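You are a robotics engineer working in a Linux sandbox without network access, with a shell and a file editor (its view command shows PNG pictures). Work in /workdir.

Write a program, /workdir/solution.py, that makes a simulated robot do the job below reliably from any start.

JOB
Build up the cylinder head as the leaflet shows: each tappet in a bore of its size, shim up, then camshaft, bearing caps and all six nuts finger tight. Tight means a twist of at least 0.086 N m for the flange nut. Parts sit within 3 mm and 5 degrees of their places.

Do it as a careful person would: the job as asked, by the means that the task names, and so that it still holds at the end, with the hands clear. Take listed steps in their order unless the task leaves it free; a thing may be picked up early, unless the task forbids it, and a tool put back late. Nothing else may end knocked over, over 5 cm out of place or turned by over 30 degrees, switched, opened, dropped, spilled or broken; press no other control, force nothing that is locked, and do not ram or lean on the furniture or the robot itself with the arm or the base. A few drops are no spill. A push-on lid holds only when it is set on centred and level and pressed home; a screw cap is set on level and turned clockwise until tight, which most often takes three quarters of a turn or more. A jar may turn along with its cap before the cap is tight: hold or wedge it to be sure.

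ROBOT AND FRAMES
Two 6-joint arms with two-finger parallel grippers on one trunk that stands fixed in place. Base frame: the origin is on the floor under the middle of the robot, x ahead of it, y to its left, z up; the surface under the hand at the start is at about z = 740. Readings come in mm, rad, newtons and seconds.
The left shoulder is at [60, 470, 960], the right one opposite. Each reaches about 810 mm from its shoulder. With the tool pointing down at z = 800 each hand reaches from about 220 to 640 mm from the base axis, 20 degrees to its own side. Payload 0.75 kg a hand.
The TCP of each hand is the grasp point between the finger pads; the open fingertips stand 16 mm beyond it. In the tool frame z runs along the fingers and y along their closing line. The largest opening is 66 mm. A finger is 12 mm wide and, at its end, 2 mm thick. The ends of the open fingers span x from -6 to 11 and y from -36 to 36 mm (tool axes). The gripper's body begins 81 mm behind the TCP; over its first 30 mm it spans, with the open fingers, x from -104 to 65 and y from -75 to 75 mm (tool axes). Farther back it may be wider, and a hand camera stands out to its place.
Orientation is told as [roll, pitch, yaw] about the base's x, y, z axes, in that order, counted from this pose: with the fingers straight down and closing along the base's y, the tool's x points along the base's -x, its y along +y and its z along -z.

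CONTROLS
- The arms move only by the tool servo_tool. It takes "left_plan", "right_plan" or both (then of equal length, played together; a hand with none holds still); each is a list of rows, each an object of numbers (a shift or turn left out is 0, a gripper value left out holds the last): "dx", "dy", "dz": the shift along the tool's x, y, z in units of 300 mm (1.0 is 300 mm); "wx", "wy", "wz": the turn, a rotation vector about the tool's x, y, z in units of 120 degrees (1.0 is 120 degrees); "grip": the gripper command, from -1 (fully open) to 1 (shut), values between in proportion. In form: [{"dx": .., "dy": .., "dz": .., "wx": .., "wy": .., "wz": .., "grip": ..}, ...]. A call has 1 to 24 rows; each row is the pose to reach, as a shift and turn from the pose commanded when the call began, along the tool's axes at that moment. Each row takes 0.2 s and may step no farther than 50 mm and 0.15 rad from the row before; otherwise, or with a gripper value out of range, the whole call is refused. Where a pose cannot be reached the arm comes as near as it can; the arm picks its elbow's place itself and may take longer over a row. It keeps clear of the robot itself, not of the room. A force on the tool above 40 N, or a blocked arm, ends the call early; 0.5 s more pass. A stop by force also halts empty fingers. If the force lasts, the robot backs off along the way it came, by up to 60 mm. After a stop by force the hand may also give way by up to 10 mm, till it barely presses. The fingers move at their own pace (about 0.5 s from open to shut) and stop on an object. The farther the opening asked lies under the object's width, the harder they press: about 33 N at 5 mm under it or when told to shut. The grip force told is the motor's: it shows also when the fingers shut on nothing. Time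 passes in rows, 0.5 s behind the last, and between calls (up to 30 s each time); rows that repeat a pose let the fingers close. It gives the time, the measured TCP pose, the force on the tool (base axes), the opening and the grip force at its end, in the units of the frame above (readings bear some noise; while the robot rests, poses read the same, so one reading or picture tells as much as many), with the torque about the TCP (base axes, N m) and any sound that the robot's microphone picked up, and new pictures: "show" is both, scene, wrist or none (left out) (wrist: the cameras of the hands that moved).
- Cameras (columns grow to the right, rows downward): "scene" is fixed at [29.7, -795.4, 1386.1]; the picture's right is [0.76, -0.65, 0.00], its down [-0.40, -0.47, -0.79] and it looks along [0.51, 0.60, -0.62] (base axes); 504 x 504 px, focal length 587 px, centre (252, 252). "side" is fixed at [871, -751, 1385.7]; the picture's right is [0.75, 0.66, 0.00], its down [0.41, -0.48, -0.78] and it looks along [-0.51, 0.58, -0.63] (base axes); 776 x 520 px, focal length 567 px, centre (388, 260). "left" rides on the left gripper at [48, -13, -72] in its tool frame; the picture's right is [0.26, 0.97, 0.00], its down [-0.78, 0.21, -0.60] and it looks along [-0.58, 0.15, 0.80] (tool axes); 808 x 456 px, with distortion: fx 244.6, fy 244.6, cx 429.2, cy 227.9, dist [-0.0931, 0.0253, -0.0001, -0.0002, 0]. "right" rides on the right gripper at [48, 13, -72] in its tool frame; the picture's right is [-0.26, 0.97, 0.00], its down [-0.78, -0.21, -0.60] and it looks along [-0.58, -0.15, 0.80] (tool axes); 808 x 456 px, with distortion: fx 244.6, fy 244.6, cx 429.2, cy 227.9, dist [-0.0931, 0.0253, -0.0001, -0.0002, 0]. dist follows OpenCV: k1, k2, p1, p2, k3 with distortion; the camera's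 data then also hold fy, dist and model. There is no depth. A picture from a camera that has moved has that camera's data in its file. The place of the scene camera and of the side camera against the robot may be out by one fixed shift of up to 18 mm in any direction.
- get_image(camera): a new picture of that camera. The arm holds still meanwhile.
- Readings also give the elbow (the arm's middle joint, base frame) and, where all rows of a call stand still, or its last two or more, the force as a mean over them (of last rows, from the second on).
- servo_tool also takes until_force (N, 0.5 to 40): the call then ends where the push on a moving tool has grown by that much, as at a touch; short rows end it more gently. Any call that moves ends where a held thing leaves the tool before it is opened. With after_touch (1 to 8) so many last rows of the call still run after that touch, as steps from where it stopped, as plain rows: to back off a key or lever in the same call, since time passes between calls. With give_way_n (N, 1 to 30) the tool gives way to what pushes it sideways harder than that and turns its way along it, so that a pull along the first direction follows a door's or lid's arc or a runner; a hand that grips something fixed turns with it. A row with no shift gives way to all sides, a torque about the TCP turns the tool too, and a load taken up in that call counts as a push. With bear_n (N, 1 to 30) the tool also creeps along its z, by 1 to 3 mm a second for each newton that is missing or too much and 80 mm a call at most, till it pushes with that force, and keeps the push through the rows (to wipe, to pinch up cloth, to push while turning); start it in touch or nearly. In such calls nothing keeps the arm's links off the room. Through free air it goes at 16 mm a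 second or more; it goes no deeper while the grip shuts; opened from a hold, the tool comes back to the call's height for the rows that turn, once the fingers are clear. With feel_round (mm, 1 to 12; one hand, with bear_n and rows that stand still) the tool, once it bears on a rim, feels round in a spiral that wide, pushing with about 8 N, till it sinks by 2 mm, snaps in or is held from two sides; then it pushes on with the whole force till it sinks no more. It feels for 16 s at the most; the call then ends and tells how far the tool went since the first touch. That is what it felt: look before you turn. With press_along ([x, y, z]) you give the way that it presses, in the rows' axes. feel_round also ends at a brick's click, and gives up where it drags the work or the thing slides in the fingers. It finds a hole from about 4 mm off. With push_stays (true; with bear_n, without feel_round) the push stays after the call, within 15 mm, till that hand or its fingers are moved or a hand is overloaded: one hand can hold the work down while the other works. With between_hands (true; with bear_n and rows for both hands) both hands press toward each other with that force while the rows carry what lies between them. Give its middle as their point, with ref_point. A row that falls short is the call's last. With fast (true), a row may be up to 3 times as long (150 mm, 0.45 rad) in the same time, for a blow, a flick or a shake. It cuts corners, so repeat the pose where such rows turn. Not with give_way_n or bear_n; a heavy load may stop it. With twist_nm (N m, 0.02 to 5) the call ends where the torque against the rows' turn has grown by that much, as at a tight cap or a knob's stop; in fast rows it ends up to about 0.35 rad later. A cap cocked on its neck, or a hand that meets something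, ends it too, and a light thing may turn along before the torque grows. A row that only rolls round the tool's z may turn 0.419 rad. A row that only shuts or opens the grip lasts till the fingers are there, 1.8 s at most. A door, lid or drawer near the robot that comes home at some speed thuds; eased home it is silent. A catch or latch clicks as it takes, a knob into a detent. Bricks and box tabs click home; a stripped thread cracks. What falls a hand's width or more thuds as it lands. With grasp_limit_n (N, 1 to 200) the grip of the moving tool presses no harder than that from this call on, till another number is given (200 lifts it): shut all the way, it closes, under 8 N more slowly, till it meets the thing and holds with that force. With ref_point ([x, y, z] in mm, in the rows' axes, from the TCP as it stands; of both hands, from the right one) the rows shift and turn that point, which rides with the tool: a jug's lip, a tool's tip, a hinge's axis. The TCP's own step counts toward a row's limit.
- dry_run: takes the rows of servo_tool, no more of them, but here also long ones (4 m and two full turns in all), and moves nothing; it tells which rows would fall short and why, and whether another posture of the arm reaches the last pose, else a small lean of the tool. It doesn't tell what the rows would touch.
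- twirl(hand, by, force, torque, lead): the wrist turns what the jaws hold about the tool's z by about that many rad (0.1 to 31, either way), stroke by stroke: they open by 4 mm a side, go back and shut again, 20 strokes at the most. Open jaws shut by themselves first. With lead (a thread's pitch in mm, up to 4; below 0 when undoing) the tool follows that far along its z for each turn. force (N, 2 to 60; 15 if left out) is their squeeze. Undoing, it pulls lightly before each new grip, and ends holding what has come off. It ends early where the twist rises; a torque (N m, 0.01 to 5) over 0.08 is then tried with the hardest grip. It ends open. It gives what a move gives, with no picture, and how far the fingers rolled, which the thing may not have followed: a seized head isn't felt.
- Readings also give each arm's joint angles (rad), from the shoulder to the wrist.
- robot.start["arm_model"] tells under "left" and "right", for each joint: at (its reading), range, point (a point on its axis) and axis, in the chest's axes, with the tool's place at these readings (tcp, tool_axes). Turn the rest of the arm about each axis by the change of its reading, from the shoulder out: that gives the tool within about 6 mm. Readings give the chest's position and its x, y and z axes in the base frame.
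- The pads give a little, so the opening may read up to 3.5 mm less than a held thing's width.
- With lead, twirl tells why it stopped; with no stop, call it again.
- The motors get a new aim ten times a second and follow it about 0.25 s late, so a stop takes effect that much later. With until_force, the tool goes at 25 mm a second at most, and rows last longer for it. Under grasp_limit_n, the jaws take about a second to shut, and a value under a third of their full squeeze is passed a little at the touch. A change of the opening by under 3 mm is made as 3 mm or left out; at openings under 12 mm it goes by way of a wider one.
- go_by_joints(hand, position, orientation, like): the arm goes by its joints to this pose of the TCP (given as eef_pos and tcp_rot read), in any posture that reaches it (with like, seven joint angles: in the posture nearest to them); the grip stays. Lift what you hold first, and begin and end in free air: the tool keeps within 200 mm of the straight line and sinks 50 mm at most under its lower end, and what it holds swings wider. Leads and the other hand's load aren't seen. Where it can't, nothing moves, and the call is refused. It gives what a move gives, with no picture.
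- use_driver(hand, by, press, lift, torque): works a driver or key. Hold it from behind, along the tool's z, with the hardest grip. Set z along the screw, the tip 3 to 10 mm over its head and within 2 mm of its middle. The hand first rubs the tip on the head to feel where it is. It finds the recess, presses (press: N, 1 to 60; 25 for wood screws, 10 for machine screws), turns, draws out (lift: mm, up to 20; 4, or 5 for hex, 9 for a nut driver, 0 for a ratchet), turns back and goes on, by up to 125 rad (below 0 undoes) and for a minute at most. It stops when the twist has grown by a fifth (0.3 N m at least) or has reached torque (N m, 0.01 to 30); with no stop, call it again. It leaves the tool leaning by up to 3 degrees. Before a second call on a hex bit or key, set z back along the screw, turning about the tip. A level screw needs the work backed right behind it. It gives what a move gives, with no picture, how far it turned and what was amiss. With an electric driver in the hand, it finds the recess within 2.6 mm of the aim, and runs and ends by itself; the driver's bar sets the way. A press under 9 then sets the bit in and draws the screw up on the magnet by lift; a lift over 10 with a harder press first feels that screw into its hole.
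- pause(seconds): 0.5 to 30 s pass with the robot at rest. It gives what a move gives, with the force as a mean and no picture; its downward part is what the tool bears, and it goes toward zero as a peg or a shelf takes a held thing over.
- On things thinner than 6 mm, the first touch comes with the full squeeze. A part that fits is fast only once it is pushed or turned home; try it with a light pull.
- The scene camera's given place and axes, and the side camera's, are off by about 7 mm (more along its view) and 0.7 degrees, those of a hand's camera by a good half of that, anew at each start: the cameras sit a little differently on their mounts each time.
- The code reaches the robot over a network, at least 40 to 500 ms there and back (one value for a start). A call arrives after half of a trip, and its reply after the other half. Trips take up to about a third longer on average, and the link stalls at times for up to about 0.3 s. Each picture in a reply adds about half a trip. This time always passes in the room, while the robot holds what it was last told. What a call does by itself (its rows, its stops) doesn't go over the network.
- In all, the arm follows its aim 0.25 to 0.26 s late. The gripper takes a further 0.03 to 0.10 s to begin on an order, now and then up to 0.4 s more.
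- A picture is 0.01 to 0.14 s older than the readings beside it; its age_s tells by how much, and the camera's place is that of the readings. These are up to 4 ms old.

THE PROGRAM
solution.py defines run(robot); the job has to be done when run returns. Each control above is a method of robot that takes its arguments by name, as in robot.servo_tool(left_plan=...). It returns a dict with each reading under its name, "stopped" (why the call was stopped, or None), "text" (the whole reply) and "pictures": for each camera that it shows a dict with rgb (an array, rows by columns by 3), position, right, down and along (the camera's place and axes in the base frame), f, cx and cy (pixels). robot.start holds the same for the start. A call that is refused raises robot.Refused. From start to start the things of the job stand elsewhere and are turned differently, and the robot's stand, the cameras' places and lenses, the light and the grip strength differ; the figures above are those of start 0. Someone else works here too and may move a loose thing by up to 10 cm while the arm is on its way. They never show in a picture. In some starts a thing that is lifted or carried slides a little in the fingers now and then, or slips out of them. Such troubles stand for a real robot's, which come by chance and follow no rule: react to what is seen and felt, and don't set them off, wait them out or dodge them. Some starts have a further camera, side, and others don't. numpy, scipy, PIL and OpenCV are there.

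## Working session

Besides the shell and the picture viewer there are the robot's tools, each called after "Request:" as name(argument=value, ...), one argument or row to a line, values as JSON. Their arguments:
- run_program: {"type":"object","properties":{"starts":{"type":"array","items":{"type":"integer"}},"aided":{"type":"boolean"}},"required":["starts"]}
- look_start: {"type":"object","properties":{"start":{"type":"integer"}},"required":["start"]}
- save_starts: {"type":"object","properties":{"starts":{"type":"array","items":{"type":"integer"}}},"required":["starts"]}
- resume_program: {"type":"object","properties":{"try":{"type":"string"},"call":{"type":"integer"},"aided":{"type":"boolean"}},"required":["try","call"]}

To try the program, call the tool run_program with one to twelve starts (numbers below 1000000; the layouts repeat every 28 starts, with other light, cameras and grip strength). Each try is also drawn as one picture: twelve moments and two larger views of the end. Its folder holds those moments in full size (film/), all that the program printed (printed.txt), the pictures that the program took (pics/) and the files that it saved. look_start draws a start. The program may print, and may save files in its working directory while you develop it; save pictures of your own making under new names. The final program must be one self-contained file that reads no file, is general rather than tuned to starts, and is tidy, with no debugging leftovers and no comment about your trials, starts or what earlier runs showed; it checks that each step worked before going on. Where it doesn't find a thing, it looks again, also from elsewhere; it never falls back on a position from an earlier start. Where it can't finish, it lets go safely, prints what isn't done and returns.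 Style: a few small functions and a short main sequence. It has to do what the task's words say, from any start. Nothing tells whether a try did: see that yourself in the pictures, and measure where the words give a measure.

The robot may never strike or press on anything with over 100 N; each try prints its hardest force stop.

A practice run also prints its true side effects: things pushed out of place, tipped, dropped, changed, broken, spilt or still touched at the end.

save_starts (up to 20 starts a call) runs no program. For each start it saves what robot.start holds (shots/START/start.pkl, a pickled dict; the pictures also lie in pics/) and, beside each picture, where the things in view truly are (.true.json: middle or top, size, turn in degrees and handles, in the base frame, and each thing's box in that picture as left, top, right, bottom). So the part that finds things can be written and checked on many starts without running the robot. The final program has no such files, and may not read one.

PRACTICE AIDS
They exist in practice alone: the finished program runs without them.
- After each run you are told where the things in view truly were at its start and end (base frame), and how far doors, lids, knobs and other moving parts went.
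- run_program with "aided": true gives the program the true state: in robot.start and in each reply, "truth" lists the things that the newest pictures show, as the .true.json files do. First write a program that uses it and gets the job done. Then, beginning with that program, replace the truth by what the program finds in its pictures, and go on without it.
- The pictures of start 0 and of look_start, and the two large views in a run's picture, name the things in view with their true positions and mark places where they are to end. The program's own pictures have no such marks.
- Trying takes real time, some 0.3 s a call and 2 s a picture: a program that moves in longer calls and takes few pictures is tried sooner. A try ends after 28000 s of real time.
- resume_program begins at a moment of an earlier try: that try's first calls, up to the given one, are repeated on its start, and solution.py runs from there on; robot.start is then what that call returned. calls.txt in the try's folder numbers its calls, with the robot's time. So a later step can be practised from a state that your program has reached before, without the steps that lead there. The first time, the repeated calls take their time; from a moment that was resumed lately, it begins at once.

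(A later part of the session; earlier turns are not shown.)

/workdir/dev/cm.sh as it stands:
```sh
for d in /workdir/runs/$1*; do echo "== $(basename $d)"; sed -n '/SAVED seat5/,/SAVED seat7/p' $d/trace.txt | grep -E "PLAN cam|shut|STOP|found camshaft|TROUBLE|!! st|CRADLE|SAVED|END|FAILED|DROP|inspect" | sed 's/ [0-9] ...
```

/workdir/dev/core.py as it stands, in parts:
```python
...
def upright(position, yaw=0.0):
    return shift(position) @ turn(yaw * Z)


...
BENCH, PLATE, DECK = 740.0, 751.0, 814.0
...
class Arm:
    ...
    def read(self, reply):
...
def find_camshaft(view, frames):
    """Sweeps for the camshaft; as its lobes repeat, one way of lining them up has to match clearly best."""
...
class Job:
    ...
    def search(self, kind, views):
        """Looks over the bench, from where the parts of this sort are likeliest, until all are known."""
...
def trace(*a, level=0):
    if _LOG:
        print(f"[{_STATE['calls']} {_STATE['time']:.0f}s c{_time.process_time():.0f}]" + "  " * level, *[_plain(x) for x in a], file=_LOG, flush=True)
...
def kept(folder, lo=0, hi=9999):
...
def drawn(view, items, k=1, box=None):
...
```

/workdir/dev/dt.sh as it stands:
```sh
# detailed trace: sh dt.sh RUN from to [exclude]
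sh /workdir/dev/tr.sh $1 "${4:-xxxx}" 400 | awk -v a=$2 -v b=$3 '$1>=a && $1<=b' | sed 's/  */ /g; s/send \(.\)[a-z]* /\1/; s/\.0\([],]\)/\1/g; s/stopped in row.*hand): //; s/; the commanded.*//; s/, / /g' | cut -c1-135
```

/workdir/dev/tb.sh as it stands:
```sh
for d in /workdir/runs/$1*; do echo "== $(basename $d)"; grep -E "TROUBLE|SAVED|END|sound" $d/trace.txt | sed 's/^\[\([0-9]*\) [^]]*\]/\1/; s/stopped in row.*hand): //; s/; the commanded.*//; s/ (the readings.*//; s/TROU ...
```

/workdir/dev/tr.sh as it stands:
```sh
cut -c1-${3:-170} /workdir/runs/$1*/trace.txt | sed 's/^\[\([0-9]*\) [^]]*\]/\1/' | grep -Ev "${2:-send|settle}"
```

View /workdir/tmp/z.png

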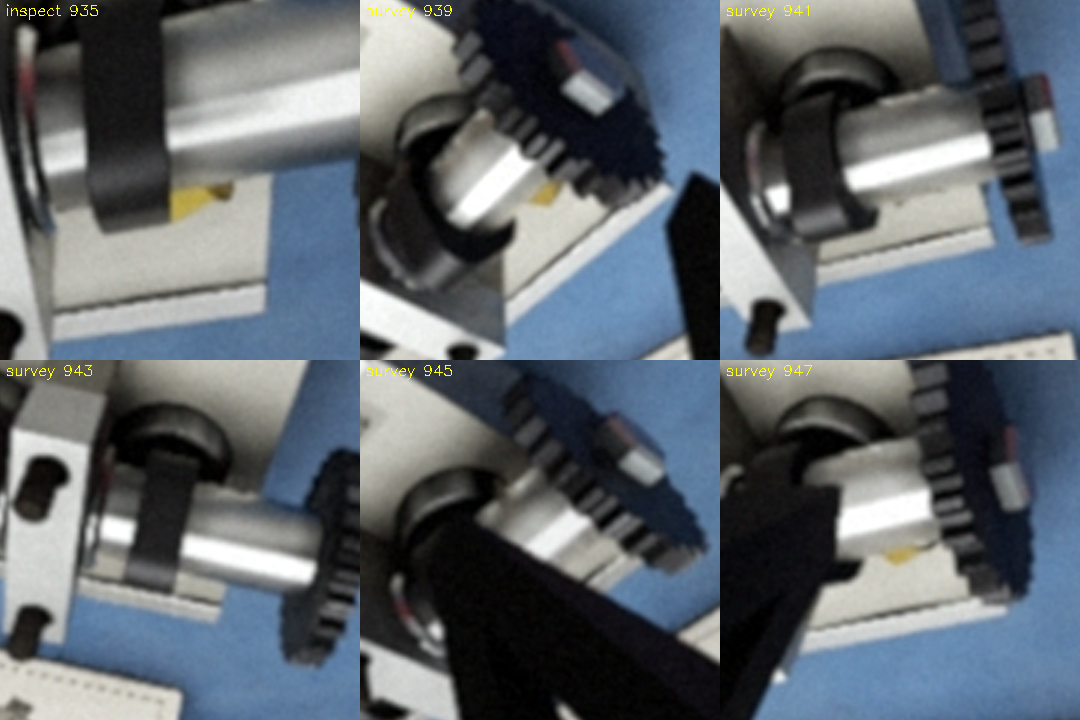

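```bash
cd /workdir && cat > tmp/b.py <<'E'
import re,glob
import numpy as np
rows=[]
for f in sorted(glob.glob('/workdir/runs/0[34]*/trace.txt')):
    L=open(f).read().split('\n')
    kind=None;stop=None
    for i,l in enumerate(L):
        m=re.search(r'PLAN (\w+ ?\w*)',l)
        if m: kind=m.group(1).strip()
        m=re.search(r'STOP (\w+)',l)
        if m: stop=m.group(1)
        if ' lowered ' in l and kind=='flange nut' and stop=='seat':
            v=[float(x) for x in re.findall(r'-?\d+\.?\d*',l.split('lowered')[1])]
            lo=[x for x in L[max(0,i-8):i] if ' lower ' in x][-1]
            lz=[float(x) for x in re.findall(r'-?\d+\.?\d*',lo.split('lower')[1])]
            ih=L[i-1]; t=re.search(r'TRUE \[ *(\S+) +(\S+) +(\S+)\]',ih)
            tz=float(t.group(3)) if t else np.nan
            nxt=None
            for x in L[i+1:i+12]:
                if ' inspect ' in x: nxt=x;break
                if ' centre ' in x: break
            if nxt:
                t=re.search(r'TRUE \[ *(\S+) +(\S+) +(\S+)\] yaw \S+ tilt (\S+)',nxt)
                e=re.search(r'\) *\[([^\]]*)\]',nxt).group(1)
                out=(t.group(3),t.group(4),re.sub(' +',' ',e)) if t else e
            else: out='retry'
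            rows.append((v[5],f.split('/')[-2],l.split()[0],v[3:5],lz[2],lz[3],tz,out))
rows.sort(key=lambda r:-r[0])
print(len(rows)); print(np.histogram([r[0] for r in rows],np.arange(-3,8.1,.5)))
for r in rows[:45]: print(*r)
E
python3 tmp/b.py
```

```text
323
(array([ 0,  0,  0,  2,  7, 43, 47, 58, 48, 29, 24, 17,  8,  3,  3,  2,  3,
        3,  2,  2,  1,  1]), array([-3. , -2.5, -2. , -1.5, -1. , -0.5,  0. ,  0.5,  1. ,  1.5,  2. ,
        2.5,  3. ,  3.5,  4. ,  4.5,  5. ,  5.5,  6. ,  6.5,  7. ,  7.5,
        8. ]))
19.0 034_start29 [215 [0.6, -3.3] 18.6 14.71 nan retry
17.7 036_start68 [1211 [-0.1, -0.3] 17.8 21.34 893.0 retry
16.7 036_start72 [1173 [-1.0, 2.4] 14.9 0.0 882.0 retry
16.0 034_start29 [203 [4.2, -0.6] 14.8 17.78 nan retry
14.3 036_start70 [1081 [1.2, 0.8] 14.3 13.09 889.0 retry
12.6 036_start72 [959 [0.0, -1.8] 12.7 0.0 885.0 retry
11.8 036_start72 [845 [-3.1, -0.8] 12.7 0.0 885.0 retry
11.7 036_start79 [913 [0.4, 0.1] 11.7 14.98 887.0 retry
11.5 036_start72 [1056 [-3.2, 1.5] 9.5 14.48 876.0 retry
11.3 036_start72 [1106 [-4.3, 1.1] 9.4 14.02 876.0 retry
11.2 036_start72 [1090 [-3.3, 1.9] 9.4 0.0 876.0 retry
11.1 036_start72 [1140 [-3.6, 0.9] 9.2 11.86 876.0 retry
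10.6 039_start87 [699 [-1.7, -3.8] 10.9 0.0 881.0 retry
9.7 034_start29 [172 [1.7, -2.3] 9.7 15.87 nan retry
9.5 034_start29 [186 [2.0, -2.3] 9.3 18.5 nan retry
9.0 036_start72 [1023 [-1.9, -2.3] 8.2 0.0 882.0 retry
9.0 036_start79 [691 [2.9, 1.8] 8.9 17.78 882.0 retry
8.9 036_start72 [990 [2.1, -0.5] 9.6 0.0 883.0 retry
8.8 036_start72 [923 [-4.9, -1.8] 7.9 0.0 882.0 retry
8.8 036_start79 [642 [1.1, 1.5] 8.4 13.17 882.0 retry
7.5 036_start79 [712 [-2.1, -1.3] 7.1 14.1 881.0 retry
7.0 036_start72 [898 [0.4, 1.0] 7.4 0.0 880.0 retry
6.6 036_start70 [1088 [-2.1, -0.8] 6.6 13.5 882.0 retry
6.6 039_start85 [1008 [1.5, 1.6] 5.1 14.5 880.0 retry
6.3 036_start70 [1717 [0.3, -0.4] 5.8 0.0 880.0 retry
6.1 036_start70 [1077 [1.0, -1.2] 6.0 13.95 881.0 retry
5.9 035_start77 [728 [1.6, -0.2] 5.6 2.98 nan retry
5.6 035_start77 [700 [1.5, 0.4] 5.6 13.69 nan retry
5.6 040_start126 [920 [1.9, -0.3] 5.6 0.0 881.0 retry
5.3 036_start70 [1103 [2.1, -0.7] 5.4 14.43 880.0 retry
5.1 045_start193 [1277 [0.7, -0.1] 5.1 13.42 881.0 retry
5.0 039_start87 [657 [0.1, 0.7] 4.8 13.34 878.0 retry
4.6 040_start124 [1173 [0.2, 0.3] 4.2 1.97 880.0 retry
4.5 045_start180 [770 [0.8, 0.3] 4.7 0.0 881.0 retry
4.3 039_start85 [960 [-1.8, -0.1] 2.6 14.72 876.0 retry
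4.2 040_start125 [858 [1.0, 0.1] 4.1 13.43 880.0 ('876.0', '0', '-0.3 -0.6 -3.1 0.3 0 6.7')
4.0 045_start180 [932 [0.6, 0.9] 4.3 0.0 881.0 ('821.0', '98', '-0 -0 0.1 -5.9 -4.2 -3.5')
3.9 045_start174 [1149 [0.2, 0.0] 3.7 13.13 880.0 ('876.0', '0', '0.7 -1.1 -1.1 0.3 -0.1 7.7')
3.6 035_start77 [916 [0.4, 0.3] 3.3 15.27 nan retry
3.6 039_start87 [670 [-2.0, -0.4] 1.8 13.64 876.0 retry
3.4 036_start72 [873 [-0.4, 0.6] 3.1 0.0 876.0 retry
3.4 040_start126 [1036 [-0.3, 0.4] 3.2 14.16 876.0 ('876.0', '0', '-0.4 -1.7 -2.4 0.6 0.1 6.9')
3.3 039_start85 [945 [-0.5, 0.0] 3.1 0.0 876.0 retry
3.1 036_start57 [774 [-0.3, 0.0] 3.1 13.66 876.0 retry
3.1 039_start85 [918 [-0.6, 0.1] 3.3 15.58 876.0 retry
```

```bash
cd /workdir && sh dev/cm.sh 045_start193 150 | head -60; sh dev/dt.sh 045_start193 408 426
```

```text
== 045_start193
[377] PLAN camshaft [430.4 -14.6 778.3] left 3.22 tilt 20  
[383] TROUBLE the camshaft has turned
[384] PLAN camshaft [431 -14.8 779.2] left 4.51 tilt 20  
[396] shut 40.2 39.7
[399] STOP seat [604.4 -10.8 842.1] lean 0.0 2.5 hand 35.39 35.53
[422] !! stopped the force on the tool passed its limit at 40 N (the readings are from after the stop)
[426] PLAN camshaft [611.8 -14.6 893.8] left 4.96 tilt -35  
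[426] STOP seat [604.4 -10.8 842.1] lean 0.0 2.5 hand 38.17 35.53
[445] !! stopped the force on the tool passed its limit at 40 N (the readings are from after the stop)
[449] PLAN camshaft [608.6 -14.6 884.4] left 6.58 tilt -35  
[449] STOP seat [604.4 -10.8 842.1] lean 0.0 2.5 hand 36.64 35.53
[469] inspect (126, 0.69) [-1.6 -0.1 0 0.8 0.1 0.5] TRUE [600.0, 9.0, 842.0] yaw -90.0 tilt 2
[474] CRADLE (84, 0.99) [-0.1 0.1 -0.2 -0.6 -1.6 -0.9]
[474] SAVED seat6 474
[486] shut 15.4 15.8
[488] STOP seat [603.7 -102.8 842.6] lean 0.0 0 hand 25.58 25.0
[510] inspect (69, 0.96) [0.2 0.1 -0.4 0.4 -0.3 0.6] TRUE [600.0, -103.0, 853.0] yaw -90.0 tilt 0
[510] SAVED seat7 510
408 l2 at [594.8 17.7 859] e [-2 -66 -40 2 -1 -4] q [-719 1009 723 103 801 902] w 40.2 F [-4.3 3.6 -11.8] 
408 centre [-1.4 1.1 -5.9]
409 l2 at [596.7 16.4 864.4] e [0 -66 -31 -0 -5 3] q [-719 1010 707 105 807 891] w 40.2 F [-6 5.4 -11.4] 
409 centre [0.8 -0.2 -0.1]
410 l2 at [596.3 16.1 866.5] e [-2 -65 -24 5 -11 1] q [-721 1009 700 109 817 895] w 40.2 F [-6.8 6.4 -10.7] 
410 centre [0.3 -0.5 1.8]
410 lower [0.3 -0.5 17.3] strain 0.0
411 l2 at [595.5 16.4 861.3] e [2 -66 -14 5 -8 -2] q [-720 1010 716 103 801 891] w 40.2 F [9.4 -7.7 -10.2] 
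411 lower [-0.5 -0.2 12.2] strain 0.0
412 l2 at [596.9 16.9 859.1] e [1 -30 -12 -1 -8 3] q [-720 1010 727 114 782 889] w 40.2 F [2 -2.2 -6.1] 
412 lower [1 0.3 10.1] strain 2.2
413 l2 at [595.5 16.6 854.4] e [-3 -31 -13 -1 -10 -2] q [-721 1011 741 113 769 885] w 40.2 F [-0.2 0 -6.7] 
413 lower [-0.4 0 5.5] strain 1.6
414 l2 at [597.3 16.5 852.2] e [-2 -28 -25 7 -11 -4] q [-718 1016 740 111 756 885] w 40.2 F [-9.6 8.3 -6] 
414 lower [1.4 -0.1 3.5] strain 4.52
415 l2 at [597.7 16.4 851.5] e [0 -25 -20 5 -23 -3] q [-718 1019 737 110 757 885] w 40.2 F [-19.8 18 -3.5] 
415 lower [1.8 -0.2 2.8] strain 7.1
416 l2 at [597.7 16.3 851.4] e [1 -21 -22 4 -24 -2] q [-718 1020 736 110 757 885] w 40.2 F [-20.9 17.6 -1.7] 
416 lower [1.8 -0.3 2.7] strain 11.11
417 l2 at [597.8 16.3 851.4] e [0 -17 -21 4 -24 -2] q [-718 1020 735 110 758 885] w 40.2 F [-19.3 17 1.1] 
417 lower [1.9 -0.3 2.7] strain 15.01
418 l2 at [597.9 16.2 851.3] e [0 -12 -24 4 -21 -3] q [-718 1019 737 110 754 887] w 40.2 F [-19.8 17.7 2.9] 
418 lower [2 -0.4 2.6] strain 19.91
419 l2 at [598 16.1 851.1] e [1 -10 -19 2 -25 -1] q [-719 1022 734 113 757 886] w 40.2 F [-29.9 26.2 3.6] 
419 lower [2.1 -0.5 2.4] strain 22.14
420 l2 at [598 16.1 851.1] e [0 -6 -22 4 -24 -2] q [-719 1022 734 113 757 886] w 40.2 F [-27.4 22.7 4.9] 
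420 lower [2.1 -0.5 2.4] strain 25.99
421 l2 at [598 16.1 851] e [0 -3 -20 4 -25 -5] q [-719 1022 732 113 759 888] w 40.2 F [-15.8 12.4 7.2] 
421 lower [2.1 -0.5 2.2] strain 28.99
422 !! stopped the force on the tool passed its limit at 40 N (the readings are from after the stop)
422 l2 at [597.9 16.3 851] e [0 2 -24 4 -23 -2] q [-719 1021 734 113 758 888] w 40.2 F [0.8 -1.5 7.2] the force on the tool passed its 
422 TROUBLE the force on the tool passed its limit at 40 N (the readings are from after the stop)
424 l8 at [603.5 13.5 901.1] e [-2 -73 -23 -2 -3 6] q [-717 1029 552 95 932 915] w 40.2 F [0.7 -0.2 -14.6] 
426 PLAN camshaft [611.8 -14.6 893.8] left 4.96 tilt -35 
426 STOP seat [604.4 -10.8 842.1] lean 0.0 2.5 hand 38.17 35.53
426 cross left 940 [596.3 17 886]
```

```bash
cd /workdir && cat > tmp/b.py <<'E'
import re,glob
import numpy as np
num=lambda s:[float(x) for x in re.findall(r'-?\d+\.?\d*',s)]
n=0
for f in sorted(glob.glob('/workdir/runs/0*/trace.txt')):
    if not f.split('/')[-2][:3] in ('039','040','044','045'): continue
    L=open(f).read().split('\n')
    seq=[];kind=None
    for i,l in enumerate(L):
        m=re.search(r'PLAN (\w+ ?\w*)',l)
        if m: kind=m.group(1).strip()
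        if ' send ' in l and ' F ' in l:
            F=num(l.split(' F ')[1])[:3]
            continue
        if ' lower ' in l:
            v=num(l.split('lower')[1]); seq.append((l.split()[0],v[2],v[3],np.linalg.norm(F)))
        elif seq:
            n+=1
            if max(s[3] for s in seq)>25 or 'stopped' in l:
                k=next((j for j,s in enumerate(seq) if s[3]>25),len(seq)-1)
                print(f.split('/')[-2],kind,seq[k][0],' '.join('%.1f/%.0f/%.0f'%s[1:] for s in seq[max(k-1,0):])[:120],'STOP' if 'stopped' in l else '')
            seq=[]
print(n)
E
python3 tmp/b.py; grep -c "!! stopped" runs/04[045]*/trace.txt runs/039*/trace.txt | grep -v ":0"
```

```text
039_start101 flange nut [848 1.6/13/22 1.5/13/26 
039_start111 camshaft [408 5.1/0/7 2.7/0/30 2.5/2/34 2.6/6/28 2.5/10/18 2.4/12/35 2.4/16/27 2.1/19/35 2.1/22/20 2.1/25/23 2.1/29/35 2.1/32/25 1.7/3 
040_start135 flange nut [780 1.3/9/24 1.3/11/27 1.3/13/25 1.5/15/24 
045_start191 camshaft [482 1.2/15/13 1.3/19/28 1.0/21/13 1.0/23/14 0.9/24/15 0.9/31/25 0.9/32/19 0.9/34/18 
045_start193 camshaft [415 3.5/5/14 2.8/7/27 2.7/11/27 2.7/15/26 2.6/20/27 2.4/22/40 2.4/26/36 2.2/29/21 STOP
045_start193 camshaft [443 7.1/6/13 7.0/12/33 7.0/19/33 STOP
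1544
runs/040_start116/trace.txt:1
runs/040_start120/trace.txt:3
runs/040_start132/trace.txt:1
runs/045_start178/trace.txt:2
runs/045_start184/trace.txt:1
runs/045_start189/trace.txt:1
runs/045_start193/trace.txt:3
runs/039_start101/trace.txt:3
runs/039_start106/trace.txt:1
runs/039_start111/trace.txt:1
runs/039_start90/trace.txt:1
runs/039_start91/trace.txt:1
```

```bash
cd /workdir && for r in 040_start116 040_start120 040_start132 045_start178 045_start184 045_start189 045_start193 039_start101 039_start106 039_start111 039_start90 039_start91; do echo == $r; grep -B3 -A1 "!! stopped" runs/$r/trace.txt | grep -v "!! stopped" | sed 's/  */ /g; s/send \(.\)[a-z]* /\1/; s/\.0\([],]\)/\1/g; s/, / /g; s/(the readings.*//' | cut -c1-150; done
```

```text
== 040_start116
[196 301s c42] grasp error [0.1 0.1 -0 0 0.9 -1.6] TRUE [418 35 827] yaw -144.0 tilt 0 off [-4.2 -2.6 -0.8]
[197 303s c42] r3 at [407.8 31 843.7] e [2 -14 9 -1 -4 2] q [1036 910 874 -199 1085 -2552] w 26.6 F [1.9 1.4 2.6] 
[197 303s c42] shut 26.6 28
[198 306s c42] r6 at [407.9 32 882.6] e [-1 -59 6 1 -16 2] q [1037 883 793 -194 1192 -2572] w 0.0 F [-3.9 -5.7 -0.7] stopped in row 6 (right hand): th
== 040_start120
[188 275s c43] grasp error [-0.3 -0 0.1 -0.2 -0.6 -0.8] TRUE [495 287 757] yaw -57.0 tilt 0 off [ 1.2 6.1 -1. ]
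[189 276s c43] l3 at [491.2 287.6 773.4] e [-2 -26 3 -0 -3 -4] q [-535 654 1648 418 841 1431] w 31.5 F [3.7 -0.4 3.2] 
[189 276s c43] shut 31.5 33.0
[190 279s c43] l6 at [492.3 285.9 809.2] e [-0 -45 -10 6 7 -3] q [-535 580 1637 382 910 1484] w 0.0 F [1.4 -1.2 0.3] stopped in row 6 (left hand): the
--
[212 306s c46] grasp error [0.1 0.1 -0.1 -0.1 0.7 -1] TRUE [494 289 757] yaw -54.0 tilt 0 off [ 1.2 4.3 -0.5]
[213 307s c46] l3 at [497.6 300.8 774.5] e [2 -13 -10 -0 -1 3] q [-213 653 1647 -522 840 -1372] w 31.7 F [-2.5 0.5 0.1] 
[213 307s c46] shut 31.7 33.0
[214 309s c46] l6 at [498.6 301.6 809.6] e [-0 -46 -12 -5 6 -1] q [-213 580 1638 -488 910 -1421] w 0.0 F [-2.1 1.3 -0.9] stopped in row 6 (left hand):
--
[679 945s c106] STOP seat [552.4 36.8 842.4] lean 0.0 0 hand 49.83 50.0
[679 945s c106] cross right 840 [520.1 36.7 924.2]
[680 947s c106] r4 at [586.9 -464.3 840.3] e [1 -43 -8 0 -2 -1] q [128 482 1955 -1850 403 2215] w 14.8 F [0.7 0.8 -4.8] 
[681 949s c106] r15 at [659.5 -346.2 888.4] e [642 410 -1063 780 568 -730] q [369 635 1569 -1553 613 1944] w 0.0 F [0.9 -0.1 -0.9] stopped in row 5 (r
== 040_start132
[300 510s c62] grasp error [0 -0 -0.1 -0.7 0.1 -0.4] TRUE [468 15 827] yaw -137.0 tilt 0 off [-0. 1. -1.2]
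[301 512s c62] r3 at [468.6 11.1 844.1] e [2 -7 -17 0 9 1] q [778 984 742 287 1179 2244] w 26.6 F [1.8 1.4 3.2] 
[301 512s c62] shut 26.6 28
[302 515s c62] r6 at [468.5 11 884.9] e [-0 -51 -5 2 -10 3] q [779 954 663 275 1283 2271] w 0.0 F [-5.5 -4.3 -2.2] stopped in row 6 (right hand): the 
== 045_start178
[104 183s c30] in hand (58 0.81) [0.3 -0.5 0.1 0.2 0 0.2] w 31.8 lean 0.38 TRUE [510 360 793] yaw -100.0 tilt 1 off [ 2.9 -2.8 -1.2]
[104 183s c30] STOP seat [501.1 62.1 804.7] lean 0.0 0 hand 9.92 10.0
[104 183s c31] cross left 940 [500.2 66.9 869.7]
[105 187s c31] !! sound ['heard: thud']
--
[346 583s c65] in hand (80 0.89) [-0.3 0.1 0 0.2 0 0.1] w 26.5 lean 0.37 TRUE [519 351 792] yaw -102.0 tilt 0 off [ 2.5 -3.8 -0.3]
[346 583s c65] STOP seat [501.3 101.9 804.7] lean 0.0 0 hand 5.31 5.0
[346 583s c65] cross left 940 [501.3 103.7 870.3]
[347 586s c65] l11 at [521.5 345.3 874.7] e [1 -117 -129 10 192 -19] q [-253 470 1539 -15 1060 564] w 0.0 F [1.5 0.3 1.1] stopped in row 6 (left hand)
== 045_start184
[329 520s c63] in hand (72 1.0) [-0.2 0.1 -0.1 -0 0.1 0.5] w 26.6 lean 0.47 TRUE [517 14 862] yaw -142.0 tilt 1 off [ 0.3 -1.5 -0.8]
[329 520s c63] STOP seat [550.4 -46.7 805] lean 0.0 0 hand 30.17 30.0
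[329 520s c63] cross right 940 [546 -54.4 868.1]
[330 523s c63] r6 at [513.9 1 937.6] e [0 5 -52 -1 24 12] q [675 964 506 441 1305 2276] w 0.0 F [-10.3 -8.5 -2.9] stopped in row 6 (right hand): the h
== 045_start189
[323 460s c57] in hand (113 0.57) [-0.5 -0.5 0.2 -1.7 0.3 1.5] w 40.0 lean 0.47 TRUE [478 -11 815] yaw -91.0 tilt 0 off [ 4.1 2.4 -0. ]
[323 460s c57] STOP seat [604.3 42.2 842.4] lean 0.0 2.5 hand 33.45 33.23
[323 460s c57] cross left 940 [597.1 66.8 885.9]
[324 464s c57] !! sound ['heard: thud thud']
== 045_start193
[420 624s c80] lower [2.1 -0.5 2.4] strain 25.99
[421 625s c80] l2 at [598 16.1 851] e [0 -3 -20 4 -25 -5] q [-719 1022 732 113 759 888] w 40.2 F [-15.8 12.4 7.2] 
[421 625s c80] lower [2.1 -0.5 2.2] strain 28.99
[422 626s c80] l2 at [597.9 16.3 851] e [0 2 -24 4 -23 -2] q [-719 1021 734 113 758 888] w 40.2 F [0.8 -1.5 7.2] stopped in row 2 (left hand): the for
--
[443 658s c90] lower [1.2 -1.1 7] strain 12.35
[444 659s c90] l2 at [598 15.2 855] e [0 -13 -21 4 -26 -4] q [-714 1028 703 80 789 917] w 40.2 F [-25 21.7 4.3] 
[444 659s c90] lower [1.3 -1.2 7] strain 19.38
[445 660s c90] l2 at [597.7 15.2 851.1] e [2 -13 -17 0 -30 -5] q [-715 1036 698 83 792 919] w 40.2 F [4.7 -4.1 0.2] stopped in row 2 (left hand): the 
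--
[944 1659s c130] centre [0.6 -0.1 -0.2]
[945 1659s c130] locate (152 0.7) [0.1 -0.1 1.3 -0.1 -0.1 0.5]
[945 1659s c130] grasp error [-0.5 -0.6 -1.3 0.1 -0.2 -1.8] TRUE [587 -327 750] yaw -105.0 tilt 0 off [ 3.3 -1.7 -1.3]
[946 1661s c130] r3 at [590.3 -327.1 765.1] e [2 -5 -10 -7 -6 5] q [340 772 1442 -337 681 910] w 12.4 F [-2.6 -0.5 -0.4] stopped in row 1 (right hand)
== 039_start101
[93 191s c52] grasp error [-0.1 0.3 0.1 1.1 -0.2 -0.2] TRUE [489 373 757] yaw -105.0 tilt 0 off [ 4.8 -5.6 1.6]
[94 194s c52] l3 at [492.4 376.3 775.7] e [0 -3 2 -3 -3 4] q [-70 607 1739 -426 866 -1318] w 31.7 F [-3 0 3.4] 
[94 194s c52] shut 31.7 33.0
[95 196s c52] l6 at [494.6 376.6 807.3] e [-1 -54 -9 5 14 -8] q [-69 540 1727 -399 931 -1363] w 0.0 F [-2 0.6 -0.9] stopped in row 6 (left hand): the 
--
[118 232s c60] in hand (62 0.86) [0 0.2 0 -0.3 0 0.2] w 31.7 lean 0.48 TRUE [486 373 793] yaw -101.0 tilt 0 off [ 5.3 -3. -0.8]
[118 232s c61] STOP seat [504.6 12.1 806.3] lean 0.0 0 hand 19.99 20.0
[118 232s c61] cross left 940 [502.1 19.2 870.6]
[119 236s c61] !! sound ['heard: thud']
--
[434 845s c199] l3 at [338.5 6 787.8] e [-4 -28 7 2 -3 -6] q [-1095 679 1553 322 599 507] w 40.0 F [2.4 -2 0.4] 
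[434 845s c199] shut 40.0 39.45
[435 846s c199] l1 at [339.2 6.2 788.5] e [-3 -52 -21 11 -5 -15] q [-1092 679 1547 311 608 528] w 40.0 F [-1.7 2 -8.6] 
[436 848s c199] l6 at [352.6 -18.6 831] e [-0 -47 -13 -2 1 -4] q [-1092 673 1396 269 741 594] w 0.0 F [-1.5 3.5 -0.5] stopped in row 6 (left hand): th
== 039_start106
[91 182s c56] grasp error [0.2 -0.2 -0.2 0.5 0.1 -0.2] TRUE [405 189 757] yaw -80.0 tilt 0 off [ 1.6 -3.1 0.9]
[92 184s c56] l3 at [403.7 183.1 779.2] e [2 -4 -11 0 -1 3] q [-960 632 1791 885 877 -2094] w 31.6 F [-2.5 1.7 6] 
[92 184s c56] shut 31.6 33.0
[93 186s c56] l6 at [403.4 182.8 809.5] e [0 -54 -13 -4 14 10] q [-960 559 1791 840 924 -2021] w 0.0 F [-1.8 1.8 -1.1] stopped in row 5 (left hand): t
== 039_start111
[505 886s c167] grasp error [-0.2 -0.5 0.4 -0.1 -0.4 -0.2] TRUE [452 -41 762] yaw -80.0 tilt 0 off [ 2.5 2.3 -2.9]
[506 888s c167] r3 at [423.2 -43.5 776] e [-1 -6 -8 -4 -5 0] q [1067 783 1640 -1444 666 2077] w 15.2 F [-2.3 -3.4 3.3] 
[506 888s c167] shut 15.2 15.8
[507 891s c167] r6 at [423.3 -43.4 810.3] e [1 -48 -1 14 10 -16] q [1067 699 1659 -1370 671 1977] w 0.0 F [-0.8 0 0.7] stopped in row 6 (right hand): 
== 039_start90
[554 1217s c260] in hand (126 0.86) [0.7 -0.3 -0.2 -0.4 -0.1 0.9] w 15.2 lean 0.74 TRUE [582 -475 789] yaw -99.0 tilt 0 off [8.1 6.1 0.5]
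[554 1217s c260] STOP relay [366.9 -95.4 751] lean 0.0 0 hand 0.26 0.0
[554 1217s c260] cross right 880 [368.7 -98.3 801.9]
[555 1221s c260] r7 at [594.2 -469.6 868.9] e [0 -61 -34 0 38 3] q [5 720 1120 -41 1326 111] w 0.0 F [-3.5 -0.3 -1.4] stopped in row 6 (right hand): t
== 039_start91
[456 853s c176] in hand (127 0.87) [0.1 0.4 -0 0.6 -0 -0.6] w 15.6 lean 1.16 TRUE [369 -2 800] yaw 0.0 tilt 0 off [ 1. -2.5 -1.7]
[456 853s c176] STOP seat [501.4 38.2 843.2] lean 0.0 0 hand 20.73 20.0
[456 853s c176] cross left 920 [487.1 38.2 927.4]
[457 856s c176] l9 at [370.3 9.8 891.7] e [-1 -78 -65 15 82 -34] q [-917 583 1331 -218 959 865] w 0.0 F [0.7 -1.2 1.3] stopped in row 7 (left hand): t
```

```bash
cd /workdir && grep -A6 "^\[946 " runs/045_start193/trace.txt | cut -c1-330 | head -8; sh dev/cm.sh 045_start191 170 | head -70
```

```text
[946 1661s c130] !! stopped stopped in row 1 (right hand): the force on the tool passed its limit at 40 N (the readings are from after the stop); the commanded pose is now the measured one
[946 1661s c130]     send right 3 at [590.3 -327.1 765.1] e [2 -5 -10 -7 -6 5] q [340 772 1442 -337 681 910] w 12.4 F [-2.6, -0.5, -0.4] stopped in row 1 (right hand): the force on the tool passed its limit at 40 N (the readings are from after the stop); the commanded pose is now the measured one
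[946 1661s c130] TROUBLE stopped in row 1 (right hand): the force on the tool passed its limit at 40 N (the readings are from after the stop); the commanded pose is now the measured one
[949 1663s c130]     send right 5 at [594.8 -324.8 817.8] e [-0 -28 -12 -1 9 3] q [341 672 1434 -304 754 862] w 12.2 F [-3.1, -1.0, -3.4] 
[950 1664s c131] PLAN flange nut [590.3 -328.7 742.7] right 1.29 tilt 20  
[951 1665s c131]     send right 1 at [595 -325.2 818.3] e [0 -27 -6 1 -1 -4] q [340 671 1435 -306 754 866] w 41.3 F [3.5, 0.7, -0.2] 
[951 1665s c131]   cross right 780 [588.7 -329.5 810]
[952 1668s c131]     send right 13 at [586.5 -330 804.8] e [-3 -44 -2 4 -1 -6] q [196 672 1479 275 717 -723] w 41.3 F [8.8, 1.0, -2.7] 
== 045_start191
[400] PLAN camshaft [434.8 -107.8 780.5] right 2.92 tilt 15  
[417] shut 40.1 39.7
[420] STOP seat [601.4 -63 843.9] lean 0.0 2.5 hand 32.13 33.23
[421] DROP [477.7 -53.1 887.5]
[425] TROUBLE the camshaft was DROPPED
[429] found camshaft (248, 0.8) 35.54 [491.1 -36 762.9] 109.04 TRUE [489.0, -35.0, 763.0] yaw -96.0 tilt 124
[432] CRADLE (53, 0.51) [-0 0 1.9 153.4 118 -0.7]
[435] CRADLE (36, 0.57) [0 -0 1.8 127 112.5 -0.5]
[438] CRADLE (45, 0.71) [-0 -0 1.9 61.7 120.8 -0.5]
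[438] PLAN camshaft [489.1 -56.1 762.1] right 5.58 tilt 15  
[442] TROUBLE the camshaft has turned
[443] PLAN camshaft [488.8 -55.7 763.4] right 5.54 tilt 15  
[457] shut 33.6 32.8
[460] STOP seat [601.4 -63 843.9] lean 120.0 5 hand 38.98 33.23
[492] inspect (119, 0.68) [1.8 -0 0.1 0.8 -0.2 -0.1] TRUE [600.0, -41.0, 842.0] yaw -90.0 tilt 117
[496] CRADLE (53, 0.51) [-0 -0 1.9 151.1 118.1 -0.3]
[499] CRADLE (37, 0.58) [0 -0 1.7 126.2 112.5 -0.5]
[502] CRADLE (45, 0.71) [-0 -0 1.8 61.4 121.7 -0.5]
[509] CRADLE (54, 0.52) [-0 -0 1.9 152.9 117.8 -0.4]
[512] CRADLE (34, 0.55) [0 -0 1.7 126.5 112.3 -0.5]
[515] CRADLE (45, 0.73) [-0 -0 1.9 60.9 121.2 -0.5]
[522] CRADLE (54, 0.53) [-0 -0 1.9 154.6 118.1 -0.4]
[525] CRADLE (35, 0.57) [0 -0 1.8 127.2 112.7 -0.5]
[528] CRADLE (49, 0.77) [0 0 1.8 39.5 120.6 -0.5]
[535] CRADLE (52, 0.5) [-0 -0 1.9 154.9 118.4 -0.6]
[538] CRADLE (37, 0.59) [0 -0 1.7 127 112.7 -0.5]
[541] CRADLE (45, 0.71) [-0 -0 1.9 60.6 121.4 -0.5]
[541] SAVED seat6 541
[553] shut 15.5 15.8
[555] STOP seat [601.2 -155 844.4] lean 0.0 0 hand 20.55 20.0
[577] inspect (63, 0.95) [0.7 -0 0.1 0.9 0.9 -0.2] TRUE [600.0, -153.0, 853.0] yaw -90.0 tilt 0
[577] SAVED seat7 577
```

```bash
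cd /workdir && grep "CRADLE" runs/045*/trace.txt | grep -v start191 | sed 's/  */ /g; s/runs.//; s/.trace.txt//' | cut -c1-130; sh dev/cm.sh 045_start176 170 | head -12; sh dev/cm.sh 045_start189 170 | head -12; cat dev/y12.py
```

```text
045_start170:[411 632s c120] CRADLE (102, 1.0) [-0.1 0.1 -1.1 -1.8 -6 -0.3]
045_start174:[466 726s c104] CRADLE (90, 1.0) [-0.1 0.2 -0.3 2.3 0.2 -0.7]
045_start178:[516 883s c118] CRADLE (44, 0.96) [0 0 -11.3 4.1 -18.7 -1.1]
045_start178:[556 952s c137] CRADLE (83, 0.99) [-0 0 -11.4 3.7 -20.2 -0.3]
045_start179:[566 846s c155] CRADLE (102, 0.99) [-0.1 -0 0.1 1.2 0.6 -0.2]
045_start180:[470 822s c77] CRADLE (94, 1.0) [-0.1 0.2 0.2 -1.9 1.1 -0.8]
045_start184:[434 692s c101] CRADLE (92, 1.0) [-0 -0 0.2 1.7 0.7 0.5]
045_start186:[413 658s c137] CRADLE (102, 0.99) [-0.1 0.1 -0.2 -0.6 0.4 -1.5]
045_start190:[544 775s c134] CRADLE (87, 1.0) [-0.1 0.1 -0.1 1.3 0.8 -0.1]
045_start193:[474 708s c102] CRADLE (84, 0.99) [-0.1 0.1 -0.2 -0.6 -1.6 -0.9]
== 045_start176
[409] PLAN camshaft [374.2 -106.3 779.1] right 2.08 tilt 15  
[424] shut 39.8 39.45
[427] STOP seat [552.8 -55 842.2] lean 0.0 0 hand 23.76 24.81
[428] DROP [397.2 -74.6 824.5]
[432] TROUBLE the camshaft was DROPPED
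[642] TROUBLE a camshaft is nowhere to be seen
[646] END 10
== 045_start189
[305] PLAN camshaft [468.1 -8.3 779.4] left 2.31 tilt 15  
[320] shut 40.0 39.7
[323] STOP seat [604.3 42.2 842.4] lean 0.0 2.5 hand 33.45 33.23
[324] !! stopped the held thing left the tool
[554] TROUBLE a camshaft is nowhere to be seen
[558] END 10
_STATE.update(most=22,last=2100)
_run=run
def run(robot):
    rng=np.random.default_rng(int(robot.start['pictures']['scene']['rgb'].sum()))
    left=[int(rng.choice([6,7,8,9,10,11,12,14,16,19,22,0,0,0,0,0,0,0]))]
    follow=Arm.follow
    def hooked(arm,path,openings=None):
        if arm.weight and left[0]>0:
            if len(path)>=left[0]:
                follow(arm,path[:left[0]]);left[0]=0
                trace('DROP',arm.load.frame[:3,3]);arm.grip(60);arm.grip(60);arm.weight=0.0
                follow(arm,arm.line(arm.tool,raised(arm.tool,25),8));arm.grip(0);raise Trouble('the camshaft was DROPPED')
            left[0]-=len(path)
        follow(arm,path,openings)
    Arm.follow=hooked
    try: _run(robot)
    except SystemExit as t: trace('END FAILED',t)
```

```bash
cd /workdir && grep "CRADLE" runs/04[34]*/trace.txt | sed 's/  */ /g; s/runs.//; s/.trace.txt//' | cut -c1-110; cat dev/off.py; cat dev/p11.py | head -40
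```

```text
043_start151:[51 1200s c30] CRADLE (102, 0.99) [-0 -0 3.1 2.7 94.1 -0.2]
043_start151:[112 1318s c62] CRADLE (102, 0.99) [-0 0 3.1 2.5 94.1 -0.2]
043_start151:[134 1355s c63] CRADLE (97, 1.0) [-0.1 -0 0.1 1 -1.8 -0.1]
044_start0:[72 138s c43] CRADLE (87, 1.0) [-0.1 0 -0.9 6.1 0.3 -0.6]
044_start0:[100 188s c58] CRADLE (88, 1.0) [-0.1 0 -1 6 -0.5 -0.5]
044_start1:[140 620s c420] CRADLE (102, 1.0) [-0 0 0 -0.8 -5 1.8]
044_start12:[70 172s c54] CRADLE (48, 1.0) [-0 0 0.2 -0.9 -5.5 0.5]
044_start12:[111 286s c105] CRADLE (88, 1.0) [-0.1 0.1 0.1 -1.3 -6.7 0.1]
044_start12:[164 420s c155] CRADLE (88, 1.0) [-0.1 0.1 0.1 -1.4 -6.8 -0.1]
044_start12:[175 478s c190] CRADLE (88, 1.0) [-0.1 0.1 0.1 -1.5 -6.7 -0.4]
044_start12:[186 533s c223] CRADLE (88, 1.0) [-0.1 0.1 0.1 -1.4 -6.9 -0.4]
044_start12:[223 637s c266] CRADLE (88, 1.0) [-0.1 0.1 0.1 -1.5 -6.8 -0.2]
044_start12:[234 692s c297] CRADLE (89, 1.0) [-0.1 0.1 0.1 -1.2 -6.7 -0.1]
044_start12:[245 746s c329] CRADLE (89, 1.0) [-0.1 0.1 0.1 -1.4 -6.4 -0.1]
044_start14:[74 143s c45] CRADLE (76, 1.0) [-0 -0 0.4 0.7 2.4 0.6]
044_start14:[130 255s c82] CRADLE (78, 1.0) [-0.1 0 0.5 0.1 2.5 0.1]
044_start17:[75 172s c45] CRADLE (98, 1.0) [-0 0.1 -0 -0.3 2.4 0.7]
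044_start17:[101 238s c65] CRADLE (95, 1.0) [-0 0.1 -0.1 -0.6 2.2 1]
044_start2:[73 144s c45] CRADLE (101, 1.0) [-0.1 0.2 -0.4 3 1.2 -0.9]
044_start2:[99 206s c69] CRADLE (102, 1.0) [-0.1 0.1 -0.3 3 1.6 -0.9]
044_start21:[74 191s c70] CRADLE (83, 1.0) [-0 -0 -3.1 24 96.7 0.7]
044_start21:[134 298s c97] CRADLE (83, 1.0) [-0 -0 -3 23.9 97.1 0.8]
044_start21:[157 340s c99] CRADLE (77, 1.0) [-0.1 -0 -0.2 -8.9 2.7 1.2]
044_start24:[66 144s c54] CRADLE (73, 1.0) [-0.1 0.1 2.8 0.2 3.2 -1.1]
044_start24:[124 235s c80] CRADLE (100, 1.0) [-0.1 0.1 2.9 0.1 3.3 -0.7]
044_start4:[66 140s c53] CRADLE (95, 1.0) [-0.1 0.2 -0 -1.4 -4.8 0.6]
044_start4:[130 271s c92] CRADLE (97, 1.0) [-0.1 0.2 -0 -1.3 -4.7 0.6]
044_start6:[68 144s c48] CRADLE (51, 1.0) [-0 0 -0.9 0.7 5.5 -0.9]
044_start6:[308 562s c180] CRADLE (92, 1.0) [-0 0.1 -8.7 -5.6 -5.7 -0.3]
044_start7:[78 228s c111] CRADLE (57, 0.95) [-0 -0 -46.6 20.2 103.1 0]
044_start7:[120 309s c142] CRADLE (79, 1.0) [-0 -0 -46.7 20.5 103.1 0.2]
044_start7:[141 348s c144] CRADLE (86, 1.0) [-0 0 0.1 1.9 0.4 0.4]
044_start9:[70 164s c55] CRADLE (76, 1.0) [-0 0 0.1 0.7 0.7 0.1]
044_start9:[158 334s c114] CRADLE (76, 1.0) [-0 0.1 -0.3 -5.4 0.9 -0.1]
from p1 import *
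def state(folder,name):
    d=pickle.load(open('/workdir/runs/%s/%s.pkl'%(folder,name),'rb'))
    S=Scene([FA('left'),FA('right')],d['head']);S.cradle=d['cradle'];S.first_places=[(KIND[k],f) for k,f in d['firsts']];S.bare_spots.update(d['bare'] if type(d.get('bare')) is dict else {})
    for a,v in zip(S.arms,d['arms']): a.offsets=v['offsets']
    for v in d['parts']:
        p=Part(KIND[v['kind']],v['frame']);vars(p).update({**v,'kind':p.kind,'seat':None if v['seat'] is None else SEATS[v['seat']]});S.parts.append(p)
    return S
from p1 import *
for s in map(int,sys.argv[1:]):
    S=scene(s);part=next(p for p in S.parts if p.kind is CAMSHAFT);seat=SEATS[6];o='';t0=time.time()
    S.parts=[p for p in S.parts if p.kind not in(LARGE,SMALL)]+[Part(x.kind,S.head@x.frame) for x in SEATS[:6]]
    for r in (7,25,58,79,99,140,190,-80,-35):
        part.frame=S.head@seat.frame@turn(r*DEG*X)
        c,arm,h,stops,_=S.plan(part,seat)
        if c==np.inf: o+=' %d:NO'%r;continue
        st=S.choose_stop(arm,part,h,stops)
        o+=' %d>%d(%s%d c%.0f)'%(r,round(np.degrees(to_six(inverse(S.head)@st.frame)[0])),arm.side[0],(h.tool@shift(PAD))[0,3],c)
    print(s,o,'%.0fs'%((time.time()-t0)/9),flush=True)
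```

```bash
cd /workdir && cat > tmp/a.py <<'E'
from core import *
import time
vs=[v for v in kept('/tmp/store/045_start176',432,452)]
ims=[]
for v in vs[:4]:
    c=v.info['centre']
    for h in (38,21,55):
        t=time.time()
        frames=[upright([*c,BENCH+2+h],y) for y in np.radians(range(0,180,4))]
        ms=find_camshaft(v,np.array(frames))
        print(v.info['call'],h,[(m[:2],m.frame[:3,3].round(),m.frame[:3,0].round(2)) for m in ms],round(time.time()-t,1))
    ims.append(drawn(v,[],2,(np.array([395.,-56,790]),130)))
cv2.imwrite('/workdir/tmp/z.png',np.hstack(ims[:2]))
E
dev/py ../tmp/a.py
```

```text
436 38 [] 2.0
436 21 [] 1.8
436 55 [] 4.2
438 38 [] 2.0
438 21 [] 1.9
438 55 [] 1.8
440 38 [] 2.0
440 21 [] 1.9
440 55 [] 1.8
442 38 [((np.int64(229), np.float64(0.7736486486486487)), array([398., -70., 800.]), array([-0.02,  0.98, -0.2 ]))] 4.3
442 21 [((np.int64(230), np.float64(0.7849829351535836)), array([398., -70., 800.]), array([-0.02,  0.98, -0.2 ]))] 4.1
442 55 [((np.int64(145), np.float64(0.3680203045685279)), array([657., 505., 798.]), array([-0.69,  0.71, -0.12]))] 4.8
```

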